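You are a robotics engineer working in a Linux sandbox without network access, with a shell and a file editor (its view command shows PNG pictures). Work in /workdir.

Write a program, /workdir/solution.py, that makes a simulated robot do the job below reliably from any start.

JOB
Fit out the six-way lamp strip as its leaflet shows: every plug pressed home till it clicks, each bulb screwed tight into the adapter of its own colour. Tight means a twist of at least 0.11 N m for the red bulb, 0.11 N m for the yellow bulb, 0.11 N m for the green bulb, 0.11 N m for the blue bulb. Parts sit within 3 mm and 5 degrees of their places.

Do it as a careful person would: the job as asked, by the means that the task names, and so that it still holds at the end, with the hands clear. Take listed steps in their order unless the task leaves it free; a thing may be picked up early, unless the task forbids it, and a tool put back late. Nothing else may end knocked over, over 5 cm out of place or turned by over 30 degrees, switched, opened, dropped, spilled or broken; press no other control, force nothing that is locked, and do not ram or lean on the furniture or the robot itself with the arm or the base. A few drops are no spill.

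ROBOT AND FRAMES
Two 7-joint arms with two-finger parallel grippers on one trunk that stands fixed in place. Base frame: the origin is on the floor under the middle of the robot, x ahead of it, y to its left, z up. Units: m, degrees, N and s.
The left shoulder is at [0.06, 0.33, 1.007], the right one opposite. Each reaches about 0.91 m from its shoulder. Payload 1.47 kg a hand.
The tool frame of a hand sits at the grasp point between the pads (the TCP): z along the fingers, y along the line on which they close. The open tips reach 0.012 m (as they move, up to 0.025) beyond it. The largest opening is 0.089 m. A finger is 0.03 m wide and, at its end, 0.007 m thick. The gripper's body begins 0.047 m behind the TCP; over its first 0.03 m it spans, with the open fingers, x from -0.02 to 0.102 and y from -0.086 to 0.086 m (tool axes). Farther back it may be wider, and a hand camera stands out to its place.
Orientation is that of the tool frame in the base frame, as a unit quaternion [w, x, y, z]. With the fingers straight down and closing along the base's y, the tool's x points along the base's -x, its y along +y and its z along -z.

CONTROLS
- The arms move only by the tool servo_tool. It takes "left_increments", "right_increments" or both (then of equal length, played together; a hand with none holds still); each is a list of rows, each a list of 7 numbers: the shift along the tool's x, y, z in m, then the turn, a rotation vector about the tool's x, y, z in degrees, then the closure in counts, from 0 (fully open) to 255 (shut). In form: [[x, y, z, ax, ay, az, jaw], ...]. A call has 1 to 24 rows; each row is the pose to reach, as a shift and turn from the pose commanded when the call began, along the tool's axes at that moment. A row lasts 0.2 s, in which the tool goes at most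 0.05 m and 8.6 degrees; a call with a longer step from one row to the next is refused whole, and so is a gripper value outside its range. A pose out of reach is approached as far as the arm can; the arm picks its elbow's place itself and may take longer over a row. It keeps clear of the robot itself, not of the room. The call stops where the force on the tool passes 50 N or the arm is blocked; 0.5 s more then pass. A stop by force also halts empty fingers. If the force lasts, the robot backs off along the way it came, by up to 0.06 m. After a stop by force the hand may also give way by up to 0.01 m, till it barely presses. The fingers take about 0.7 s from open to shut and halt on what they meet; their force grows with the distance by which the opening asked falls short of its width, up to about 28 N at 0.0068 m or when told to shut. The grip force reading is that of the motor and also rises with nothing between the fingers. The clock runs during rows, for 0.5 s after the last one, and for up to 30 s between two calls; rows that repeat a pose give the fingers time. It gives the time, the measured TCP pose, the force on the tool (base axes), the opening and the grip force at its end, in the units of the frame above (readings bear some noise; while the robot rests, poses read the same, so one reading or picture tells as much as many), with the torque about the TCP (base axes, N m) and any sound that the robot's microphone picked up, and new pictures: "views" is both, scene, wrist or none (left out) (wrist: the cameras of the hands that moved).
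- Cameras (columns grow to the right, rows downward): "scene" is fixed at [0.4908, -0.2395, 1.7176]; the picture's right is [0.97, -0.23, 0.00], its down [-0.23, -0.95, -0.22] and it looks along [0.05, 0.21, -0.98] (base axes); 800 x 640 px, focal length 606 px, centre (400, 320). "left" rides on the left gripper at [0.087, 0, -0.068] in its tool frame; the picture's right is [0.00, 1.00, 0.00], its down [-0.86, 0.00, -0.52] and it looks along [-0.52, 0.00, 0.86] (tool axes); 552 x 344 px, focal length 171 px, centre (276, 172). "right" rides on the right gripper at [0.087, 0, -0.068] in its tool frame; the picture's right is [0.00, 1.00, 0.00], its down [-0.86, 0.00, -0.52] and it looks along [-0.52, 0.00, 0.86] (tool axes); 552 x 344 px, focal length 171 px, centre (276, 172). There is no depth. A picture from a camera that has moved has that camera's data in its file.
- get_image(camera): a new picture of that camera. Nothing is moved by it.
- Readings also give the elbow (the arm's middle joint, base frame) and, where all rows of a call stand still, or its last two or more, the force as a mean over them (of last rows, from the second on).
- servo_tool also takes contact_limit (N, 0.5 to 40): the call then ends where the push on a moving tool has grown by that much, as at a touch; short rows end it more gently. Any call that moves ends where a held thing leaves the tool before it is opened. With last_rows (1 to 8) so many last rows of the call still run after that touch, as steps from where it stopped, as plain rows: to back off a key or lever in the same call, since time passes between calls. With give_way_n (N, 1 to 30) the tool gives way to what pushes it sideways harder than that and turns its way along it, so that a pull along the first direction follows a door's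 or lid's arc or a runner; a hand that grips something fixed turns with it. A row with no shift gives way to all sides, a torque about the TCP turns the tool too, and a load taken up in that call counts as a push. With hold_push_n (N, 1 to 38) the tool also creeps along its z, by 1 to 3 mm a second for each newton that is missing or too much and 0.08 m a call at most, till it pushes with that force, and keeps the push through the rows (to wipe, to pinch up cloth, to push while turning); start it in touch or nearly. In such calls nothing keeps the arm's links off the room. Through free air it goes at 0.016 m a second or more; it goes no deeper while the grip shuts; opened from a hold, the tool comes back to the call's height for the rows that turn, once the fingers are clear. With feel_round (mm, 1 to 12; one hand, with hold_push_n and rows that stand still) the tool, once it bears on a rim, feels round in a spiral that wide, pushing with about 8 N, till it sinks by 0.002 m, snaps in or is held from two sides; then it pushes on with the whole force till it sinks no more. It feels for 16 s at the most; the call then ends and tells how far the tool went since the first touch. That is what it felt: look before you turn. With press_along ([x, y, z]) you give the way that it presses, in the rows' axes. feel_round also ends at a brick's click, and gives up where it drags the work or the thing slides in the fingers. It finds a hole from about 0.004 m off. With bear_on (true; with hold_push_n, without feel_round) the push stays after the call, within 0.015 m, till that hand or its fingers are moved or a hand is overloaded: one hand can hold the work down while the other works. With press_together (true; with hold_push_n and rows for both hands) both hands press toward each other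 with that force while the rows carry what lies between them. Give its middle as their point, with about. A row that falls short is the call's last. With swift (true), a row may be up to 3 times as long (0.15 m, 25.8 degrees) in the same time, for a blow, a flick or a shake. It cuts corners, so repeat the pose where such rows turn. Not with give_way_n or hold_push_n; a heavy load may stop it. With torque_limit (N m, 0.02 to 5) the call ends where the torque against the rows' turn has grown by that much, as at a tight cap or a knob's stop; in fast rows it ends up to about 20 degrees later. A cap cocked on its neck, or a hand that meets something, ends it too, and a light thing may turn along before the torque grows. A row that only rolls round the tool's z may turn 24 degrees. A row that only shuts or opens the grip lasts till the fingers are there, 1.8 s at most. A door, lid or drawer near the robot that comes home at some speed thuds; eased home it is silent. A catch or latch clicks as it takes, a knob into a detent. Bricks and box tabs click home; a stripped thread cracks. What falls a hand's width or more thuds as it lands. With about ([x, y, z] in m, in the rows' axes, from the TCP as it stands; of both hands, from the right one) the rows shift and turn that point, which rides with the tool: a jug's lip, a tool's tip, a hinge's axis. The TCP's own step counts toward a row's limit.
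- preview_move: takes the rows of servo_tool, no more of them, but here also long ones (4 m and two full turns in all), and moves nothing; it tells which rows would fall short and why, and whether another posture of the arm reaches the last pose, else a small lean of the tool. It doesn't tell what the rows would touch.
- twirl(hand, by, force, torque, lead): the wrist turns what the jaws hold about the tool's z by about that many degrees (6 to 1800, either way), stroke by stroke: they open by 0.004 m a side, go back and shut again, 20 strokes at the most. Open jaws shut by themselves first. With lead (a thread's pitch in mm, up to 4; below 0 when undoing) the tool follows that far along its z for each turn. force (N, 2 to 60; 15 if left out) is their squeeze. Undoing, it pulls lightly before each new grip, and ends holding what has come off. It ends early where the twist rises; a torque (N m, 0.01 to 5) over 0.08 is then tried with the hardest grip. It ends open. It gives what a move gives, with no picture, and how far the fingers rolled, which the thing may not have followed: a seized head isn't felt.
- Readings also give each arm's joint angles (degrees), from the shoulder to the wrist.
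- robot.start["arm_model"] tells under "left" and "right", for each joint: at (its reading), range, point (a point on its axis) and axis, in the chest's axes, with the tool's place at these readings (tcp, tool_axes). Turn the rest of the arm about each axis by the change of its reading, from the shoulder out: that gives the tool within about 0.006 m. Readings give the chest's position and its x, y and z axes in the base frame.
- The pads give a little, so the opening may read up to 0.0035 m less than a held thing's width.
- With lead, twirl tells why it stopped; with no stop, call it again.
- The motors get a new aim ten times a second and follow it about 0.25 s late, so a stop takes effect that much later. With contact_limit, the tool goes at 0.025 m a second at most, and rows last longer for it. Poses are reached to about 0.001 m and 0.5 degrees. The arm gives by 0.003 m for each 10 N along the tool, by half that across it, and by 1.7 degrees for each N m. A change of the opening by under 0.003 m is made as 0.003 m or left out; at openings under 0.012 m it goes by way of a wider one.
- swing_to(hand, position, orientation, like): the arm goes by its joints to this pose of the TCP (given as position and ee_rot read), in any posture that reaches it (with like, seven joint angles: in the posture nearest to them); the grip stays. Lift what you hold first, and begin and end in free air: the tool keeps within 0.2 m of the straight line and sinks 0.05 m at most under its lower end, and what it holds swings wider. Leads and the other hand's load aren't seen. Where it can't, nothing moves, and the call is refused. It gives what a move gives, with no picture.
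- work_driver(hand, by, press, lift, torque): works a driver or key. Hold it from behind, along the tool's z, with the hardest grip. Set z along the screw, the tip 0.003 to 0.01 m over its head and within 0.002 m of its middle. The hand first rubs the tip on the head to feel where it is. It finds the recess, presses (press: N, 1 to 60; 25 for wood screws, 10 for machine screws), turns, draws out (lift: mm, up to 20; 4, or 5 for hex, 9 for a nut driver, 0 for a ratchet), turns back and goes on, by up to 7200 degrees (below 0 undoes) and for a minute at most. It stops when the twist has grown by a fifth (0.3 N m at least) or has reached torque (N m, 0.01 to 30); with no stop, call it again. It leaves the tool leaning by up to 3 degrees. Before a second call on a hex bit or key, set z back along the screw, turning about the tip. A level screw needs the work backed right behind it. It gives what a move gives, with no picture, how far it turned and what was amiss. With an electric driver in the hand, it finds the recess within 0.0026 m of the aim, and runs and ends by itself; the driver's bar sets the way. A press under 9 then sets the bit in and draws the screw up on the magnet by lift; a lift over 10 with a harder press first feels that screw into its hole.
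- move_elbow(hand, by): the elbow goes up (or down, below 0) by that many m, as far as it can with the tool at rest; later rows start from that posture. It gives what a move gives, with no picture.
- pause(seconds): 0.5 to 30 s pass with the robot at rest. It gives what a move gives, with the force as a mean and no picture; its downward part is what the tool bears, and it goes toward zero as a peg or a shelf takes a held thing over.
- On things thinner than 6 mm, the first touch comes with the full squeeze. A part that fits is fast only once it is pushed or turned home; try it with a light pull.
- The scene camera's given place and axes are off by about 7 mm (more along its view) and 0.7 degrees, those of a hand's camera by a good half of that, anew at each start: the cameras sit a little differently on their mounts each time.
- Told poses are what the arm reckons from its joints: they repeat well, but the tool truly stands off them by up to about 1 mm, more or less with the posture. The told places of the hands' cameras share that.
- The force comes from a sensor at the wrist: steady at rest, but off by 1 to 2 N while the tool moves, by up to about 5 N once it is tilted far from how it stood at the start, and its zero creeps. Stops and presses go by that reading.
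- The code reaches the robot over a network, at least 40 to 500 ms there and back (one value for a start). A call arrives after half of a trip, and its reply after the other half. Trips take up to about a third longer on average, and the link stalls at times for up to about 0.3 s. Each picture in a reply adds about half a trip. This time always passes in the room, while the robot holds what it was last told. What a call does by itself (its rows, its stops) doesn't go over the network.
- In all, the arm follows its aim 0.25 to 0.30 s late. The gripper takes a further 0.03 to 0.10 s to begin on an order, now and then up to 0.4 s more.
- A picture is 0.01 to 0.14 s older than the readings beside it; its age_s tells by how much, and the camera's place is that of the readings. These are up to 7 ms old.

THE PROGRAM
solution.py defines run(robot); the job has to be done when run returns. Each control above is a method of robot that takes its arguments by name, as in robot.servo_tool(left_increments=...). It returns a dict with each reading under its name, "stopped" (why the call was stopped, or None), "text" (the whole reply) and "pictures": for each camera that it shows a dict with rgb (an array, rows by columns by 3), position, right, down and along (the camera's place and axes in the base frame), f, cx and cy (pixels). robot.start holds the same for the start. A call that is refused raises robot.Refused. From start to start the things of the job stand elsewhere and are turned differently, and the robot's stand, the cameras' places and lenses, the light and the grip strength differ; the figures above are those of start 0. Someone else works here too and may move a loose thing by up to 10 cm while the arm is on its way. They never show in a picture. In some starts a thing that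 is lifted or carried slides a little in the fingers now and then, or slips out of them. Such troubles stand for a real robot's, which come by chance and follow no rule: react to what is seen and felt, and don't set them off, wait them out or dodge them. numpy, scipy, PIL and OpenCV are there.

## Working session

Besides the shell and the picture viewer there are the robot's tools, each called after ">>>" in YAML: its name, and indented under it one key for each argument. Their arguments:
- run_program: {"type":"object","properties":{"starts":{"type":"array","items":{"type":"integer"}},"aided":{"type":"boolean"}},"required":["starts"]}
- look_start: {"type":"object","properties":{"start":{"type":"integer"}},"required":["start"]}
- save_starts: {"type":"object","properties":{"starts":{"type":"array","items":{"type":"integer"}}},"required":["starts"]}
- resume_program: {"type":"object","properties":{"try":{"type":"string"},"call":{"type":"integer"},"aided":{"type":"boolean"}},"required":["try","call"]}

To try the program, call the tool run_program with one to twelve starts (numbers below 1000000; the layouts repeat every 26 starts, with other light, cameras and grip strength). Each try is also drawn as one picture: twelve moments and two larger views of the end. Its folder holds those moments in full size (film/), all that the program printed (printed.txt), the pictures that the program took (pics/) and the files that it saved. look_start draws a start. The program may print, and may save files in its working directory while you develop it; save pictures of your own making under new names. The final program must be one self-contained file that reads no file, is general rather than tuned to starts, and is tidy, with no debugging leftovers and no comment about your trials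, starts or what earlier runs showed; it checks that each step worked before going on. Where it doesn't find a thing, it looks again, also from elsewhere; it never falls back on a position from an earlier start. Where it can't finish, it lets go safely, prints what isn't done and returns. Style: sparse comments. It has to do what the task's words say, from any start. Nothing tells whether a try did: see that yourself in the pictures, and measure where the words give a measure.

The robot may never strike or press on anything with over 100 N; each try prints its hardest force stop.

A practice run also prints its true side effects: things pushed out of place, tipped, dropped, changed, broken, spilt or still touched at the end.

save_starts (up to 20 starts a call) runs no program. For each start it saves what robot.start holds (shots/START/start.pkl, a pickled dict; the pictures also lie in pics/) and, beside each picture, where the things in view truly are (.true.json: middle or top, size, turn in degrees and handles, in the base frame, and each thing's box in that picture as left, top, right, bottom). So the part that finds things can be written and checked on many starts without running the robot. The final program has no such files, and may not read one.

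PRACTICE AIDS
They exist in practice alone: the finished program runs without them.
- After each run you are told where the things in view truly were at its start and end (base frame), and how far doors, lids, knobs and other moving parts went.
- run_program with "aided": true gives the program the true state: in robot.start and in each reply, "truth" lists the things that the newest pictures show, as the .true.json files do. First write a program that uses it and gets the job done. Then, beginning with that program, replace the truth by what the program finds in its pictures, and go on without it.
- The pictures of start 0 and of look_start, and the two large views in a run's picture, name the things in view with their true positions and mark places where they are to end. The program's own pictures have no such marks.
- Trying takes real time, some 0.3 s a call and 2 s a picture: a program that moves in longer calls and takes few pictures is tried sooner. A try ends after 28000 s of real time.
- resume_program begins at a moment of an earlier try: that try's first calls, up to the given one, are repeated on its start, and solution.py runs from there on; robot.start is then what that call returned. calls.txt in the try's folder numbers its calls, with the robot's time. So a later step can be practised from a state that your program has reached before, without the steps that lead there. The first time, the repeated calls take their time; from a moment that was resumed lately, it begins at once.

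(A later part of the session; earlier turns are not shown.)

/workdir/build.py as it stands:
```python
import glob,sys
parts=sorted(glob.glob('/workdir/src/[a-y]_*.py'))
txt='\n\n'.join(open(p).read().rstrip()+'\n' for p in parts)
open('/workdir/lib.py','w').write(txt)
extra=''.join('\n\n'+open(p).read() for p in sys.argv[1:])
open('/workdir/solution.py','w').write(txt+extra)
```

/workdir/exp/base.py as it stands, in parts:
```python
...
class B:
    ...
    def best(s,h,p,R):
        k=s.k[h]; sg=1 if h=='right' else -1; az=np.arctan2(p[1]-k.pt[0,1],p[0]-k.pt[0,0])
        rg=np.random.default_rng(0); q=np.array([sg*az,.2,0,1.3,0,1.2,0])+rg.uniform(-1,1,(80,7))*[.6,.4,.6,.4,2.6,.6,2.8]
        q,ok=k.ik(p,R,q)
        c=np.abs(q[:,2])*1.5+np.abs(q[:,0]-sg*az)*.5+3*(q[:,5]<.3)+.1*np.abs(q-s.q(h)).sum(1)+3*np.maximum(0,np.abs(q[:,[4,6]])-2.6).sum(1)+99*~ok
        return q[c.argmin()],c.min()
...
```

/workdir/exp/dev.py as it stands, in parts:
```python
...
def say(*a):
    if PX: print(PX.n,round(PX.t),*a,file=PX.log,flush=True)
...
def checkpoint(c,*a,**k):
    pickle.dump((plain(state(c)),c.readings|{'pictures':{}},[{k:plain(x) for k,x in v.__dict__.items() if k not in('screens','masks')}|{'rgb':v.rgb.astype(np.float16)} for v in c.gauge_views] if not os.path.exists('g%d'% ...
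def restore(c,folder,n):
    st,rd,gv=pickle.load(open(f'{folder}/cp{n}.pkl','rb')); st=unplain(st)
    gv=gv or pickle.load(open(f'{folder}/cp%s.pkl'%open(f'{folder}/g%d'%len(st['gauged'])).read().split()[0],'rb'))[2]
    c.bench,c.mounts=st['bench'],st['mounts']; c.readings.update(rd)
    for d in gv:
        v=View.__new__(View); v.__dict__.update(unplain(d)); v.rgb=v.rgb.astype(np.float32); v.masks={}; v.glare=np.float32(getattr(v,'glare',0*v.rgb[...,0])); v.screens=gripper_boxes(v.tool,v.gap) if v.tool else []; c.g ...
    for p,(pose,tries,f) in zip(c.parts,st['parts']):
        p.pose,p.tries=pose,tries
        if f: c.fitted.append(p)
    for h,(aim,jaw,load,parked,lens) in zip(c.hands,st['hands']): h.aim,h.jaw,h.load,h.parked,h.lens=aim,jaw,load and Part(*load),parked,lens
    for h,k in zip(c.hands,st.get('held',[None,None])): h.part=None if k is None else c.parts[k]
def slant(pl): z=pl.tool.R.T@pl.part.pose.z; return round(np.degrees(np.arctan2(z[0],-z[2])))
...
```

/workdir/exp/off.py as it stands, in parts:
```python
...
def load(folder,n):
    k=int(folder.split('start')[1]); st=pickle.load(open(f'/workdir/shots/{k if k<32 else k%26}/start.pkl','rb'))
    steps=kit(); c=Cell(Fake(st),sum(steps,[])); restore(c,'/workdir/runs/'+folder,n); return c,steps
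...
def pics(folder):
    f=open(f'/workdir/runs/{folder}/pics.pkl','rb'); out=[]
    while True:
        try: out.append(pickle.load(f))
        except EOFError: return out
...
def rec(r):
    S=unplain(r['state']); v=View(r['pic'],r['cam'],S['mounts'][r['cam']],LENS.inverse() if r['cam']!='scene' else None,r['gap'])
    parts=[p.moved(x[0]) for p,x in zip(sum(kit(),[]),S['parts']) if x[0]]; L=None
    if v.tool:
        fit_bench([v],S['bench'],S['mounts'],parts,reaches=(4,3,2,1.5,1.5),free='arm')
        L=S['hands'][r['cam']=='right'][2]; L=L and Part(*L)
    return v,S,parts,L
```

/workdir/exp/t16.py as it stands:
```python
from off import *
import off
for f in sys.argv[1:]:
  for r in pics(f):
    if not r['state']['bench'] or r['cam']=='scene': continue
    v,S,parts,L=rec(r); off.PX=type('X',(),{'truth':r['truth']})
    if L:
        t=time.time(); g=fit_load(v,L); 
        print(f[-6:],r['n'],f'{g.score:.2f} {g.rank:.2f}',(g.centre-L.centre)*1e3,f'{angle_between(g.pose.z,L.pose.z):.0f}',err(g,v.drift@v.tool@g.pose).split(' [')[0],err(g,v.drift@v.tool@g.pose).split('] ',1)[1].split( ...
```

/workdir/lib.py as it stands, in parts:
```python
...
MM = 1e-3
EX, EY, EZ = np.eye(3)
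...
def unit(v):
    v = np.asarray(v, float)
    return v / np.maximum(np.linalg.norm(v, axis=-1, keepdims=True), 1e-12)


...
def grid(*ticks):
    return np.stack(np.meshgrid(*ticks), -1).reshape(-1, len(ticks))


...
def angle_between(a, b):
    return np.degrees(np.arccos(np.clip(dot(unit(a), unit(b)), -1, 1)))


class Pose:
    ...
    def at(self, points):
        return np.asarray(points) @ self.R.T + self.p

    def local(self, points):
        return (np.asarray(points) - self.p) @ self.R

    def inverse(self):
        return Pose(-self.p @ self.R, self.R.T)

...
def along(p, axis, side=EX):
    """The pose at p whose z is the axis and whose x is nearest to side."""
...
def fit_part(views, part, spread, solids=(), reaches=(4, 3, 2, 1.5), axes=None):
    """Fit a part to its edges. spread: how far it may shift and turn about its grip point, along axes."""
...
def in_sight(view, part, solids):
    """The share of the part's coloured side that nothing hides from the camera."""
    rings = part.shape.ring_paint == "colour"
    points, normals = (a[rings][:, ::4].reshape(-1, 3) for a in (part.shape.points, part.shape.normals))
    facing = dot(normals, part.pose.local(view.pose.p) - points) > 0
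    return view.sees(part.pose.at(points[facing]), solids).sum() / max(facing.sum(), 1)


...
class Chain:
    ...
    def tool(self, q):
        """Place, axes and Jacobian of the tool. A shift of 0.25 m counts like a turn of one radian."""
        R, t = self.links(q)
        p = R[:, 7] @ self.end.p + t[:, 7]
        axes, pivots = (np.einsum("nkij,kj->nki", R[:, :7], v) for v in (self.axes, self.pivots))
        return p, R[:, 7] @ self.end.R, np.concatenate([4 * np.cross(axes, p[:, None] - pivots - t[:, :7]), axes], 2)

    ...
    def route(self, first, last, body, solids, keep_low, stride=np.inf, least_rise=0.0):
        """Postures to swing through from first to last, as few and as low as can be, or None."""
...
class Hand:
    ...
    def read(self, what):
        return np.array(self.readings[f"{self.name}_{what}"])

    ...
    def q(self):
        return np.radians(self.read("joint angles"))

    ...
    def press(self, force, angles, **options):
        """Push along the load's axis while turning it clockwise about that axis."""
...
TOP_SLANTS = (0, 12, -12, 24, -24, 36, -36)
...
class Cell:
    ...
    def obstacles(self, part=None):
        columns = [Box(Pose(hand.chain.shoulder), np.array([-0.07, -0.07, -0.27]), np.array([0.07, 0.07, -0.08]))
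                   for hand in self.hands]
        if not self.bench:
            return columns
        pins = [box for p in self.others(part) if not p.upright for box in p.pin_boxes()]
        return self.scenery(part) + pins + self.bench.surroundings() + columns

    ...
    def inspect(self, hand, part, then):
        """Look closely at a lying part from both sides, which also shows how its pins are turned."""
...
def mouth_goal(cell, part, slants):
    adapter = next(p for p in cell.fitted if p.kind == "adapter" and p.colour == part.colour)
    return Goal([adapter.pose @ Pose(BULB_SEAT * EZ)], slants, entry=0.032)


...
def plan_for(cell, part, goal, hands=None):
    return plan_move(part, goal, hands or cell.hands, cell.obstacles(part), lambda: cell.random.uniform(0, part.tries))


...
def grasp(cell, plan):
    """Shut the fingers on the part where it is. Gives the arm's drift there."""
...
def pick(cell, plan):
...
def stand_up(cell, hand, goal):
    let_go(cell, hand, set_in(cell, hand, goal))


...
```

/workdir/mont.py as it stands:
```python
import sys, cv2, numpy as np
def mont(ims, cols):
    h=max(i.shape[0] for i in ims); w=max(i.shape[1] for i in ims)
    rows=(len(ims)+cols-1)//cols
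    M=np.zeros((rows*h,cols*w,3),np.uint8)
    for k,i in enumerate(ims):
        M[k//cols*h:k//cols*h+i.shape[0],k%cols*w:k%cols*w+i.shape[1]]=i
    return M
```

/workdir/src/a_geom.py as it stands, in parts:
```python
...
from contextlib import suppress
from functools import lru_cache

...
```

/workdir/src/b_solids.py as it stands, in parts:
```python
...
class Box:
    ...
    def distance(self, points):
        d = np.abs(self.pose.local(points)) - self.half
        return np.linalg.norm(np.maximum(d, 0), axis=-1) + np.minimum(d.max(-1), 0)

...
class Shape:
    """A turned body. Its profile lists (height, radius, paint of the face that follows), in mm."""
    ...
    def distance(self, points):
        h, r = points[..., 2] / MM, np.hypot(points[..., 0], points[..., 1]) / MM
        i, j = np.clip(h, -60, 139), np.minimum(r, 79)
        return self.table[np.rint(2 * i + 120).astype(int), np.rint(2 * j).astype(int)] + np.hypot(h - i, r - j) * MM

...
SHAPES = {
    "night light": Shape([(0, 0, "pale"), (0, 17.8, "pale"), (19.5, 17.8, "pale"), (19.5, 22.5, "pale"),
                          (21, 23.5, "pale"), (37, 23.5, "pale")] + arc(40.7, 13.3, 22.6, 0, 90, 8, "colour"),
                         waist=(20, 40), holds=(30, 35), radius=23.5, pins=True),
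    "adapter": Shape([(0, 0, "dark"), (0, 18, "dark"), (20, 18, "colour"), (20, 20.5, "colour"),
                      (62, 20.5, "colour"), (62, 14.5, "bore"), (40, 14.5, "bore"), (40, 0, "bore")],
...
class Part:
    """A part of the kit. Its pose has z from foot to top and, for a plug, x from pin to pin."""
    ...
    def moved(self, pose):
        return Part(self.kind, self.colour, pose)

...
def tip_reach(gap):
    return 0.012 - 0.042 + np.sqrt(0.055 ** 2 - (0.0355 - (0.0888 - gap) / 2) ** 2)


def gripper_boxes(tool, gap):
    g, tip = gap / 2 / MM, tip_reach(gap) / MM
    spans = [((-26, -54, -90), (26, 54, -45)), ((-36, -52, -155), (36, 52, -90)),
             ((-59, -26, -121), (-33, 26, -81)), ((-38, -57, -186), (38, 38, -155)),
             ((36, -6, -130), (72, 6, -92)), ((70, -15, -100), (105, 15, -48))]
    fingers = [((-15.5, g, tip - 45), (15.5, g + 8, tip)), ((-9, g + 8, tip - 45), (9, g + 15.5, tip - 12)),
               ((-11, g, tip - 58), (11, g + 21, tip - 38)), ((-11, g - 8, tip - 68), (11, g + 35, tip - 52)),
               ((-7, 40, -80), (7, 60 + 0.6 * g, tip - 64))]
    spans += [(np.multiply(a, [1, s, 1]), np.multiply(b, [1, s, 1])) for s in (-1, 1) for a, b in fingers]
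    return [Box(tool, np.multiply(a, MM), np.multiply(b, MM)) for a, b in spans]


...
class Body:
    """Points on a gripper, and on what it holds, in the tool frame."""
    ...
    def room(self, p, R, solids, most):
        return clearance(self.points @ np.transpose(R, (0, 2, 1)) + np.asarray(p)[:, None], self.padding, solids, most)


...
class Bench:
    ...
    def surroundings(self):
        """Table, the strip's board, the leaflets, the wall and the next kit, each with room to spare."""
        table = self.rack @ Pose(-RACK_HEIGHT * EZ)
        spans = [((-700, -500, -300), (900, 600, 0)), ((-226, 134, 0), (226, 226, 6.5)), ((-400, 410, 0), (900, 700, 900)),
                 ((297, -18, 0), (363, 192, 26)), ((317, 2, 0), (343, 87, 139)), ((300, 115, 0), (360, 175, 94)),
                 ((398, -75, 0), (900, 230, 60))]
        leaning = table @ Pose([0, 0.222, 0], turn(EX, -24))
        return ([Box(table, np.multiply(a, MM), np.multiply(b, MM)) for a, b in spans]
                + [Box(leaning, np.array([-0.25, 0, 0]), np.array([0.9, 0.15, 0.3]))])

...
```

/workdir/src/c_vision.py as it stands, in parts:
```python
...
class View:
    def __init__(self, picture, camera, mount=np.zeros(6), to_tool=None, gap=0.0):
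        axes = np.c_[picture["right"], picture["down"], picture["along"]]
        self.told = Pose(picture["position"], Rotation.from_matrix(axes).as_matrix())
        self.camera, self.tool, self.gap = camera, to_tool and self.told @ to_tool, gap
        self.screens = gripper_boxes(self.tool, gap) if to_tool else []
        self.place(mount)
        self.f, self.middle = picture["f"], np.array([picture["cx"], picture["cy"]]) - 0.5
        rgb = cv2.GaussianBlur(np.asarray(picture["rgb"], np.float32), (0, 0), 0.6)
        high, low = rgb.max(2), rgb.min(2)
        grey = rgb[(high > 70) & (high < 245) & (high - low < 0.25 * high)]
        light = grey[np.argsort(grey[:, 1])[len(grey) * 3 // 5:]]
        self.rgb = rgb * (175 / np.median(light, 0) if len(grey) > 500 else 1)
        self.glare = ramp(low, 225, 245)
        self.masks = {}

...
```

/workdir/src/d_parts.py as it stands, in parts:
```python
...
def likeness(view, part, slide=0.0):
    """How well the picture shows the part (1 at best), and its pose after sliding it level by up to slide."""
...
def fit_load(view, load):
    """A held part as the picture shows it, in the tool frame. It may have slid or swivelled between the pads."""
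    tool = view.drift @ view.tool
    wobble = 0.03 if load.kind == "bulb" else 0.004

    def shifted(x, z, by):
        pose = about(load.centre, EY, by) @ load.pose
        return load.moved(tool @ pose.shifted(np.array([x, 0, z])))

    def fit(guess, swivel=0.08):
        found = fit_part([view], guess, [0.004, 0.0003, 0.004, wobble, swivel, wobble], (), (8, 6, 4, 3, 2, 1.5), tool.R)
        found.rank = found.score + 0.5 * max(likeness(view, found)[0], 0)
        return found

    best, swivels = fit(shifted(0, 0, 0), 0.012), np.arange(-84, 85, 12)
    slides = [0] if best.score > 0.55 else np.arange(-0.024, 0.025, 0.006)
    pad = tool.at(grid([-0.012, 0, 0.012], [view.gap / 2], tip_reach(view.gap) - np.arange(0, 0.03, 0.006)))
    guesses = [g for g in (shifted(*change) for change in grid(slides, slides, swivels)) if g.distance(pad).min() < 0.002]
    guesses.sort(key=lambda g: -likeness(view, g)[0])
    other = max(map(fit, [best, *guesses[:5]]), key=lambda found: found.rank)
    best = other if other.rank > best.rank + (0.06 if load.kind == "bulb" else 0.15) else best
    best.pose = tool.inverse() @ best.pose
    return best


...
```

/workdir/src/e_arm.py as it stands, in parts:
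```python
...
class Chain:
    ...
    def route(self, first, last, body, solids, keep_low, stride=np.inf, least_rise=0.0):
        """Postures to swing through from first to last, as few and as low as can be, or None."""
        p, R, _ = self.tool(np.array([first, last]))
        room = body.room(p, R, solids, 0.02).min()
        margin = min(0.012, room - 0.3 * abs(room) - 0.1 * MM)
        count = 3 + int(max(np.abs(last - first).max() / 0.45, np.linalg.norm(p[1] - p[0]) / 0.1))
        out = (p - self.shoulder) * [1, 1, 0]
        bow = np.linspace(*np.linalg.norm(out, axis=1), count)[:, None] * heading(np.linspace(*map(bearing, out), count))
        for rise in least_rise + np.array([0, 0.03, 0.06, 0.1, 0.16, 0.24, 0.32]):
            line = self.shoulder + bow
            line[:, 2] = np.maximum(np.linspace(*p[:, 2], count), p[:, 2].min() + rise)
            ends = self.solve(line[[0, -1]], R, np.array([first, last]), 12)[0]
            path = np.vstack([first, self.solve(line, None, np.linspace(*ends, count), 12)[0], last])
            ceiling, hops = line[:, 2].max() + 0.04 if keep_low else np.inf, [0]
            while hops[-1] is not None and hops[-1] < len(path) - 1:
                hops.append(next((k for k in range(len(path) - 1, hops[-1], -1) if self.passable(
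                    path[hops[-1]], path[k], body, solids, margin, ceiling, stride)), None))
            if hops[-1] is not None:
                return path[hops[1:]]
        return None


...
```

```bash
cd /workdir; cat > exp/t18.py <<'E'
from off import *
data=[]
for f in ('014_start0','015_start0','015_start1','015_start3','015_start5'):
  for r in pics(f):
    if not r['state']['bench'] or r['cam']=='scene': continue
    v,S,parts,L=rec(r)
    ps=[q for q in parts if q.kind=='night light' and np.linalg.norm(q.centre-v.pose.p)<.17 and S['bench'].rack.local(q.centre)[1]<.15 and in_sight(v,q,[])>.9]
    if L and L.kind=='night light': ps.append(L.moved(v.drift@v.tool@L.pose))
    for p in ps:
        t=min([t for t in r['truth'] if 'night' in t['name']],key=lambda t:np.linalg.norm(p.centre-t['centre']))
        z=unit(p.pose.z*[1,1,0])*np.sin(np.radians(t['tilt']))+EZ*np.cos(np.radians(t['tilt']))
        if t['tilt']<2 or t['tilt']>80: data.append((v,along(t['centre']-.0175*z,z)))
print(len(data))
def make(x):
    h1,r1,h2,h3,h4,r4,e,r0,R=x
    dome=[(h4+(54-h4)*np.sin(a)**e,r4*np.cos(a)**e if a<1.57 else 0,'colour') for a in np.radians(np.linspace(0,90,8))]
    return Shape([(0,0,'pale'),(0,r0,'pale'),(h1,r0,'pale'),(h1,r1,'pale'),(h2,R,'pale')]+[(h3,R,'pale')]*(h3<h4)+dome,(20,40),(31,36),23.5,True)
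def cost(x,verbose=False):
    SHAPES['night light']=make(x); e=[]
    for v,pose in data:
        p=fit_part([v],Part('night light','lilac',pose),[.004,.004,.004,.08,.08,.08],reaches=(4,3,2,1.5,1.5))
        d=p.pose.at([0,0,.0175])-pose.at([0,0,.0175]); e.append([np.linalg.norm(d)*1e3,angle_between(p.pose.z,pose.z),p.score])
    e=np.array(e); return (np.minimum(e[:,0],5)+.4*np.minimum(e[:,1],10)-4*e[:,2]).mean(),e.mean(0).round(2).tolist()
x=np.array([20,23.4,20.1,99,40,23.5,1,18,23.5]); print(cost(x)); print(cost([19.5,22.5,21,37,40.7,22.6,1,17.8,23.5]))
x=np.array([19.5,22,21,99,40,23.5,1.1,18,23.5]); best=cost(x); print(best)
for step in (1,.5):
    for rep in range(2):
      for i in (0,1,2,4,5,6,7):
        for s in (-1,1):
            y=x.copy(); y[i]+=s*step*(.15 if i==6 else .5 if i in(5,7) else 1); y[8]=y[5]
            if y[2]<=y[0] or y[1]>y[8]: continue
            c=cost(y)
            if c[0]<best[0]: best,x=c,y; break
    print(step,best,x.round(2).tolist())
E
time PYTHONPATH=$PYTHONPATH:exp python3 exp/t18.py
```

```text
57Traceback (most recent call last):
  File "/workdir/exp/t18.py", line 24, in <module>
    x=np.array([20,23.4,20.1,99,40,23.5,1,18,23.5]); print(cost(x)); print(cost([19.5,22.5,21,37,40.7,22.6,1,17.8,23.5]))
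                                                           ~~~~^^^
  File "/workdir/exp/t18.py", line 19, in cost
    SHAPES['night light']=make(x); e=[]
                          ~~~~^^^
  File "/workdir/exp/t18.py", line 17, in make
    return Shape([(0,0,'pale'),(0,r0,'pale'),(h1,r0,'pale'),(h1,r1,'pale'),(h2,R,'pale')]+[(h3,R,'pale')]*(h3<h4)+dome,(20,40),(31,36),23.5,True)
                                                                                          ~~~~~~~~~~~~~~~^^~~~~~~
TypeError: can't multiply sequence by non-int of type 'numpy.bool'

real	0m5.310s
user	0m5.303s
sys	0m0.200s
```

```bash
cd /workdir; sed -i 's/\*(h3<h4)/*int(h3<h4)/' exp/t18.py; time PYTHONPATH=$PYTHONPATH:exp python3 exp/t18.py | sed 's/np.float64//g'
```

```text
57
((-0.9387789459079297), [1.28, 2.25, 0.78])
((-0.22848977292629125), [1.59, 3.53, 0.81])
((-0.3714110525296682), [1.62, 2.63, 0.76])
1 ((-1.1286139753519073), [1.36, 1.75, 0.8]) [19.5, 22.0, 20.0, 99.0, 39.0, 23.5, 0.95, 18.0, 23.5]
0.5 ((-1.6026438813813595), [1.15, 1.38, 0.83]) [19.0, 23.0, 19.5, 99.0, 39.0, 23.0, 0.88, 18.0, 23.0]
real	0m58.625s
user	0m58.617s
sys	0m0.196s
```

```bash
cd /workdir; python3 - <<'E'
p='src/b_solids.py'; s=open(p).read()
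old=s[s.index('    "night light": Shape('):s.index('    "adapter": Shape(')]
new='''    "night light": Shape([(0, 0, "pale"), (0, 18, "pale"), (19, 18, "pale"), (19, 23.1, "pale")]
                         + [(h, r, "colour") for h, r in ((39, 23.1), (43, 22.5), (46.2, 21), (48.9, 18.5),
                                                          (51.1, 15.2), (52.7, 11), (53.7, 6.1), (54, 0))],
                         waist=(20, 40), holds=(30, 35), radius=23.5, pins=True),
'''
s=s.replace(old,new); open(p,'w').write(s)
E
python3 build.py; PYTHONPATH=$PYTHONPATH:exp python3 exp/t16.py 014_start0 015_start1 015_start5 | awk '{print}' | cut -c1-120 | sed 's/night light/NL/' | grep -E "start5|start0 2|start1 (61|78|80)"; PYTHONPATH=$PYTHONPATH:exp python3 exp/pv.py 015_start5:139,142,61,66
```

```text
start0 23 0.73 1.13 [ 0.  0. -1.] 0 NL tilt 87 ERR [-0.4 -0.5 -0. ] tilt 90  0.3s
start0 27 0.68 0.83 [-1.7  0.   1.9] 4 NL tilt 4 ERR [-0.8  0.8 -0.1] tilt 6  2.0s
start1 61 0.50 0.50 [-0.4 -0.3 -2. ] 0 NL tilt 84 ERR [-0.3 -0.  -0.5] tilt 90  1.9s
start1 78 0.69 1.00 [ 1.  -0.2 -1.5] 1 NL tilt 87 ERR [-0.   0.5  0.9] tilt 90  0.3s
start1 80 0.61 0.77 [-1.2 -0.2  2.2] 8 NL tilt 9 ERR [-0.4  0.7 -0.7] tilt 7  2.1s
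start5 22 0.65 0.98 [-5.4 -0.2  2.9] 0 NL tilt 84 ERR [-1.1 -3.2 -7. ] tilt 90  0.3s
start5 27 0.63 0.85 [-9.7 -0.   6. ] 1 NL tilt 0 ERR [-0.4  9.9  2.9] tilt 7  0.3s
start5 39 0.72 1.01 [ 0.8 -0.  -2.1] 0 NL tilt 0 ERR [0.6 0.  1.6] tilt 0  0.3s
start5 41 0.78 1.10 [-1.6 -0.2  0.9] 0 NL tilt 0 ERR [-0.8  0.2  0.4] tilt 1  0.3s
start5 61 0.94 1.38 [ 0.9 -0.2  4.6] 23 NL tilt 65 ERR [ -0.8  -0.  -10.2] tilt 90  0.3s
start5 66 0.94 1.36 [ 0.9 -0.2  3.8] 25 NL tilt 25 ERR [ 4.3 -9.4  0.3] tilt 2  0.3s
start5 78 0.84 1.23 [ 0.2 -0.1 -1.5] 0 NL tilt 1 ERR [ 0.7 -1.1 -0.4] tilt 0  0.3s
start5 80 0.78 1.13 [ 0.5 -0.  -1.5] 0 NL tilt 0 ERR [ 1.7 -0.   0.1] tilt 1  0.3s
start5 97 0.83 1.22 [-1.  -0.3  0.9] 5 red adapter tilt 90 ERR [ 1.8 -3.2 -0.3] tilt 90  0.3s
start5 100 0.72 1.00 [ 0.2 -0.  -0.9] 0 red adapter tilt 0 ERR [ 1.1  0.4 -2.7] tilt 1  0.3s
start5 111 0.57 0.93 [-0.8 -0.1 -1. ] 0 red adapter tilt 1 ERR [-0.4 -1.  -1.5] tilt 0  0.3s
start5 114 0.67 1.03 [ 0.5  0.1 -1.4] 0 red adapter tilt 0 ERR [-0.4 -0.1 -0.8] tilt 1  0.3s
start5 139 0.77 1.17 [-3.7 -0.2  2.5] 7 blue adapter tilt 91 ERR [ 5.2  0.3 -0.5] tilt 90  1.6s
start5 142 0.90 1.29 [-5.7  0.2 -4.8] 24 blue adapter tilt 24 ERR [-4.4 -1.5 -7.1] tilt 35  1.6s
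```

```bash
cd /workdir; python3 - <<'E'
p='src/d_parts.py'; s=open(p).read()
a=s.index("    def fit(guess, swivel=0.08):"); b=s.index("    best.pose = tool.inverse() @ best.pose")
s=s[:a]+'''    def judge(guess):
        return 0.5 * max(likeness(view, guess)[0], 0) - 5 * np.linalg.norm(tool.local(guess.centre) - load.centre)

    def fit(guess, swivel=0.08):
        found = fit_part([view], guess, [0.003, 0.0003, 0.003, wobble, swivel, wobble], (), (8, 6, 4, 3, 2, 1.5), tool.R)
        found.rank = found.score + judge(found)
        return found

    best = fit(shifted(0, 0, 0), 0.02)
    if best.score < 0.55 or load.kind == "bulb":
        slides = [0] if best.score > 0.55 else np.arange(-0.024, 0.025, 0.006)
        pad = tool.at(grid([-0.012, 0, 0.012], [view.gap / 2], tip_reach(view.gap) - np.arange(0, 0.03, 0.006)))
        guesses = [shifted(*change) for change in grid(slides, slides, np.arange(-84, 85, 12))]
        guesses = sorted((g for g in guesses if g.distance(pad).min() < 0.002), key=judge)
        other = max(map(fit, [best, *guesses[-6:]]), key=lambda found: found.rank)
        best = other if other.rank > best.rank + (0.06 if load.kind == "bulb" else 0.15) else best
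'''+s[b:]
open(p,'w').write(s)
p='src/b_solids.py'; s=open(p).read()
old=s[s.index("def gripper_boxes("):s.index("    fingers = [")]
new='''def gripper_boxes(tool, gap, with_camera=True):
    g, tip = gap / 2 / MM, tip_reach(gap) / MM
    spans = [((-26, -54, -90), (26, 54, -45)), ((-36, -52, -155), (36, 52, -90)),
             ((-59, -26, -121), (-33, 26, -81)), ((-38, -57, -186), (38, 38, -155))]
    spans += [((36, -6, -130), (72, 6, -92)), ((70, -15, -100), (105, 15, -48))] * with_camera
'''
s=s.replace(old,new); open(p,'w').write(s)
E
sed -i 's/gripper_boxes(self.tool, gap) if to_tool/gripper_boxes(self.tool, gap, with_camera=False) if to_tool/' src/c_vision.py; sed -i 's/gripper_boxes(v.tool,v.gap)/gripper_boxes(v.tool,v.gap,False)/' exp/dev.py
python3 build.py; PYTHONPATH=$PYTHONPATH:exp python3 exp/t16.py 015_start1 015_start5 | awk '{print}' | cut -c1-120 | sed 's/night light/NL/' | grep -E "start5 (22|27|61|66|139|142)|start1 (61|78|80|110)"
```

```text
start1 61 0.52 0.51 [-0.4 -0.3 -1.8] 0 NL tilt 84 ERR [-0.3  0.1 -0.6] tilt 90  1.9s
start1 78 0.78 1.09 [ 1.1 -0.1 -1.4] 1 NL tilt 88 ERR [-0.   0.4  1. ] tilt 90  0.0s
start1 80 0.61 0.75 [-1.6 -0.2  2.3] 8 NL tilt 8 ERR [-0.7  0.3 -0.5] tilt 7  2.2s
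start1 110 0.83 1.08 [-0.1 -0.5 20.9] 0 red adapter tilt 1 ERR [0.1 1.1 0.2] tilt 1  1.8s
start5 22 0.68 0.98 [ 0.8 -0.1 -1.2] 2 NL tilt 86 ERR [-0.  -0.6  0.2] tilt 90  0.0s
start5 27 0.73 0.93 [-1.2  0.   1.3] 7 NL tilt 7 ERR [-0.  -0.8 -0.3] tilt 7  2.0s
start5 61 0.65 1.06 [-0.2 -0.2  0.3] 1 NL tilt 88 ERR [ 0.9 -0.2 -1. ] tilt 90  0.0s
start5 66 0.72 1.07 [ 1.  -0.  -1.7] 0 NL tilt 0 ERR [0.9 0.5 1. ] tilt 2  0.0s
start5 139 0.61 1.01 [-0.4 -0.   0.5] 4 blue adapter tilt 88 ERR [ 1.5 -0.2 -0.5] tilt 90  0.0s
start5 142 0.89 1.27 [-1.9  0.2 -3.7] 35 blue adapter tilt 35 ERR [ 1.4 -1.2 -1.8] tilt 35  1.5s
```

```bash
cd /workdir; cat > exp/t19.py <<'E'
from off import *
c,steps=load('015_start0',45); h=c.hands[0]; print(np.degrees(h.q), 1e3*Body(h.gap).room([h.pose.p],[h.pose.R],c.obstacles(),.02), 1e3*h.chain.room(h.q[None],c.obstacles()))
q=np.radians([[-63,-30,-18,122,-9,87,-111],[-78,-29,-7,122,-4,86,-56],[-49,-36,-20,124,-9,98,-114]]); print(1e3*h.chain.room(q,c.obstacles()),1e3*h.chain.room(q,[]))
for k in range(3):
  r=h.chain.route(h.q,q[k],Body(h.gap),c.obstacles(),False); print(None if r is None else np.degrees(r))
p,R,_=h.chain.tool(q); print(1e3*Body(h.gap).room(p,R,c.obstacles(),.02)); print(c.bench.rack.local(p)*1e3, c.bench.rack.local(h.chain.shoulder)*1e3)
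E
PYTHONPATH=$PYTHONPATH:exp python3 exp/t19.py
```

```text
[ 15.7  12.4   0.  123.9   0.   43.4 -20. ] [11.8] [30.]
[30. 30. 30.] [30. 30. 30.]
None
None
[[   7.3   -1.4   -2.8  112.3   -1.3   71.8  -31.8]
 [ -49.   -36.   -20.   124.    -9.    98.  -114. ]]
[20. 20. 20.]
[[-746.1  184.   342. ]
 [-747.4  183.7  347. ]
 [-668.3  166.9  342.3]] [-521.4  -58.6  252.9]
```

```bash
cd /workdir; python3 - <<'E'
p='src/e_arm.py'; s=open(p).read()
s=s.replace('''        for rise in least_rise + np.array([0, 0.03, 0.06, 0.1, 0.16, 0.24, 0.32]):
            line = self.shoulder + bow
''','''        for rise, bend in product(least_rise + np.array([0, 0.03, 0.06, 0.1, 0.16, 0.24, 0.32]), (0.3, 1, -0.4)):
            line = (1 - bend) * np.linspace(*p, count) + bend * (self.shoulder + bow)
''')
open(p,'w').write(s)
E
sed -i 's/^from functools import lru_cache/from functools import lru_cache\nfrom itertools import product/' src/a_geom.py; sed -i 's/((-400, 410, 0), (900, 700, 900))/((-900, 410, 0), (900, 700, 900))/' src/b_solids.py; python3 build.py; time PYTHONPATH=$PYTHONPATH:exp python3 exp/t19.py
cat > exp/e11.py <<'E'
RESUME=('015_start5',125)
def ONWARD(cell,steps):
    p=cell.parts[6]
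    plan=plan_for(cell,p,mouth_goal(cell,p,(-66,-58,-74,-82,-50))); hand=plan.hand
    cell.inspect(hand,p,plan.posture)
    plan=plan_for(cell,p,mouth_goal(cell,p,(-66,-58,-74,-82,-50))); say('plan',slant(plan))
    pick(cell,plan); stand_up(cell,hand,plan.goal); checkpoint(cell)
    g=mouth_goal(cell,p,TOP_SLANTS); g.sweep=45
    plan=plan_for(cell,p,g); say('plan',slant(plan),plan.hand.name)
    grasp(cell,plan); checkpoint(cell); hand=plan.hand
    hand.press(3,[0]*4)
    for k in range(3): hand.press(3,np.arange(1,6)*6,torque_limit=0.08)
E
python3 build.py exp/dev.py exp/e11.py
```

```text
[ 15.7  12.4   0.  123.9   0.   43.4 -20. ] [11.8] [30.]
[30. 30. 30.] [30. 30. 30.]
[[  -0.5   -5.    -1.   131.6   -0.8   63.7  -42.7]
 [ -63.   -30.   -18.   122.    -9.    87.  -111. ]]
[[ -4.   -5.3   1.9 131.7   0.4  63.7 -29. ]
 [-41.2 -25.1  -2.5 133.2  -1.   86.4 -42.5]
 [-78.  -29.   -7.  122.   -4.   86.  -56. ]]
[[  -4.7  -11.6   -3.7  132.5   -1.2   73.9  -55.3]
 [ -49.   -36.   -20.   124.    -9.    98.  -114. ]]
[20. 20. 20.]
[[-746.1  184.   342. ]
 [-747.4  183.7  347. ]
 [-668.3  166.9  342.3]] [-521.4  -58.6  252.9]
real	0m0.599s
user	0m0.749s
sys	0m0.048s
```

>>> resume_program:
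  try: "015_start5"
  call: 125
  aided: true

```text
start 5: the program crashed; ended at 230 s after 1 calls; force stops 1, the hardest at 64 N; side effects: ls adapter0 is still touched; ls adapter0 does not stay where it was left; picture: runs/018_start5/film.png
truly, at the start (base frame, m): dome night light middle [0.732, -0.177, 0.753], turned 66.0 degrees; dome night light middle [0.466, -0.215, 0.753], turned 71.0 degrees; red bulb adapter middle [0.379, -0.147, 0.75], turned -59.0 degrees; yellow bulb adapter middle [0.631, -0.088, 0.75], turned -100.0 degrees; green bulb adapter middle [0.592, -0.031, 0.75], turned 132.0 degrees; blue bulb adapter middle [0.737, -0.327, 0.75], turned 11.0 degrees; red bulb middle [0.537, 0.03, 0.749], turned -44.0 degrees; yellow bulb middle [0.568, -0.301, 0.749], turned 147.0 degrees; green bulb middle [0.46, 0.089, 0.749], turned -71.0 degrees; blue bulb middle [0.658, -0.385, 0.749], turned -134.0 degrees; stand post middle [0.785, -0.361, 0.8], turned -45.0 degrees; stopper rod middle [0.826, -0.32, 0.806], turned -45.0 degrees; lamp strip leaflet middle [0.82, 0.051, 0.863], turned -44.0 degrees
truly, at the end (base frame, m): dome night light middle [0.738, -0.078, 0.781], turned 180.0 degrees; dome night light middle [0.601, 0.057, 0.781], turned -180.0 degrees; red bulb adapter middle [0.55, 0.101, 0.801], turned 174.0 degrees; yellow bulb adapter middle [0.631, -0.088, 0.75], turned -100.0 degrees; green bulb adapter middle [0.592, -0.031, 0.75], turned 132.0 degrees; blue bulb adapter middle [0.737, -0.327, 0.75], turned 11.0 degrees; red bulb middle [0.537, 0.03, 0.749], turned -44.0 degrees; yellow bulb middle [0.568, -0.301, 0.749], turned 147.0 degrees; green bulb middle [0.46, 0.089, 0.749], turned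 -71.0 degrees; blue bulb middle [0.658, -0.385, 0.749], turned -134.0 degrees; lamp strip leaflet middle [0.82, 0.051, 0.863], turned -44.0 degrees
Traceback (most recent call last):
  File "solution.py", line 1679, in run
    PX=Proxy(robot,RESUME[1]); steps=kit(); cell=Cell(PX,sum(steps,[])); restore(cell,'/workdir/runs/'+RESUME[0],RESUME[1]); ONWARD(cell,steps)
                                                                                                                             ~~~~~~^^^^^^^^^^^^
  File "solution.py", line 1689, in ONWARD
    cell.inspect(hand,p,plan.posture)
    ~~~~~~~~~~~~^^^^^^^^^^^^^^^^^^^^^
  File "solution.py", line 1628, in g
    try: r=f(*a,**k)
           ~^^^^^^^^
  File "solution.py", line 1307, in inspect
    self.aim_camera(hand, target, sorted(spots, key=lambda s: self.hidden(s, part)), then)
    ~~~~~~~~~~~~~~~^^^^^^^^^^^^^^^^^^^^^^^^^^^^^^^^^^^^^^^^^^^^^^^^^^^^^^^^^^^^^^^^^^^^^^^
  File "solution.py", line 1193, in aim_camera
    self.go_to_any(hand, [poses[k] for k in clear], 0.25 * (clear // 12), then)
    ~~~~~~~~~~~~~~^^^^^^^^^^^^^^^^^^^^^^^^^^^^^^^^^^^^^^^^^^^^^^^^^^^^^^^^^^^^^
  File "solution.py", line 1173, in go_to_any
    return self.go(hand, q.reshape(-1, 7)[k])
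           ~~~~~~~^^^^^^^^^^^^^^^^^^^^^^^^^^^
  File "solution.py", line 1628, in g
    try: r=f(*a,**k)
           ~^^^^^^^^
  File "solution.py", line 1162, in go
    hand.swing(hop)
    ~~~~~~~~~~^^^^^
  File "solution.py", line 999, in swing
    raise Setback("the arm was held up")
<run_path>.Setback: the arm was held up
```

```bash
cd /workdir; cut -c1-180 $(ls -d runs/* | tail -1)/log.txt
```

```text
     126 229.7 r swing 0 [546.7  87.8 852.6] g 56.7 F [4.7, 2.5, -0.5] T [0.03, -0.12, -0.12] [45 41 -4 78 -4 62 81] stops so far: 1, the hardest at 64 N stopped (right hand): the 
126 230 SETBACK the arm was held up
```

```bash
cd /workdir && wc -l src/*.py exp/*.py
```

```text
   107 src/a_geom.py
   224 src/b_solids.py
   238 src/c_vision.py
   197 src/d_parts.py
   129 src/e_arm.py
    98 src/f_hand.py
   109 src/g_plan.py
   199 src/h_cell.py
   199 src/i_handling.py
    76 src/j_job.py
    53 exp/ba.py
    65 exp/base.py
    20 exp/col.py
    86 exp/dev.py
    10 exp/e10.py
    12 exp/e11.py
    22 exp/e2.py
    15 exp/e3.py
    21 exp/e4.py
    17 exp/e5.py
    20 exp/e6.py
     2 exp/e7.py
     6 exp/e8.py
     7 exp/e9.py
     7 exp/meas.py
    45 exp/meas2.py
    24 exp/off.py
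    22 exp/pv.py
    12 exp/t1.py
     8 exp/t10.py
    20 exp/t11.py
     9 exp/t12.py
    12 exp/t13.py
    10 exp/t14.py
    18 exp/t15.py
     9 exp/t16.py
    15 exp/t17.py
    34 exp/t18.py
     6 exp/t19.py
    37 exp/t2.py
    28 exp/t3.py
    26 exp/t4.py
    11 exp/t5.py
     8 exp/t6.py
    17 exp/t7.py
    18 exp/t8.py
    12 exp/t9.py
  2340 total
```

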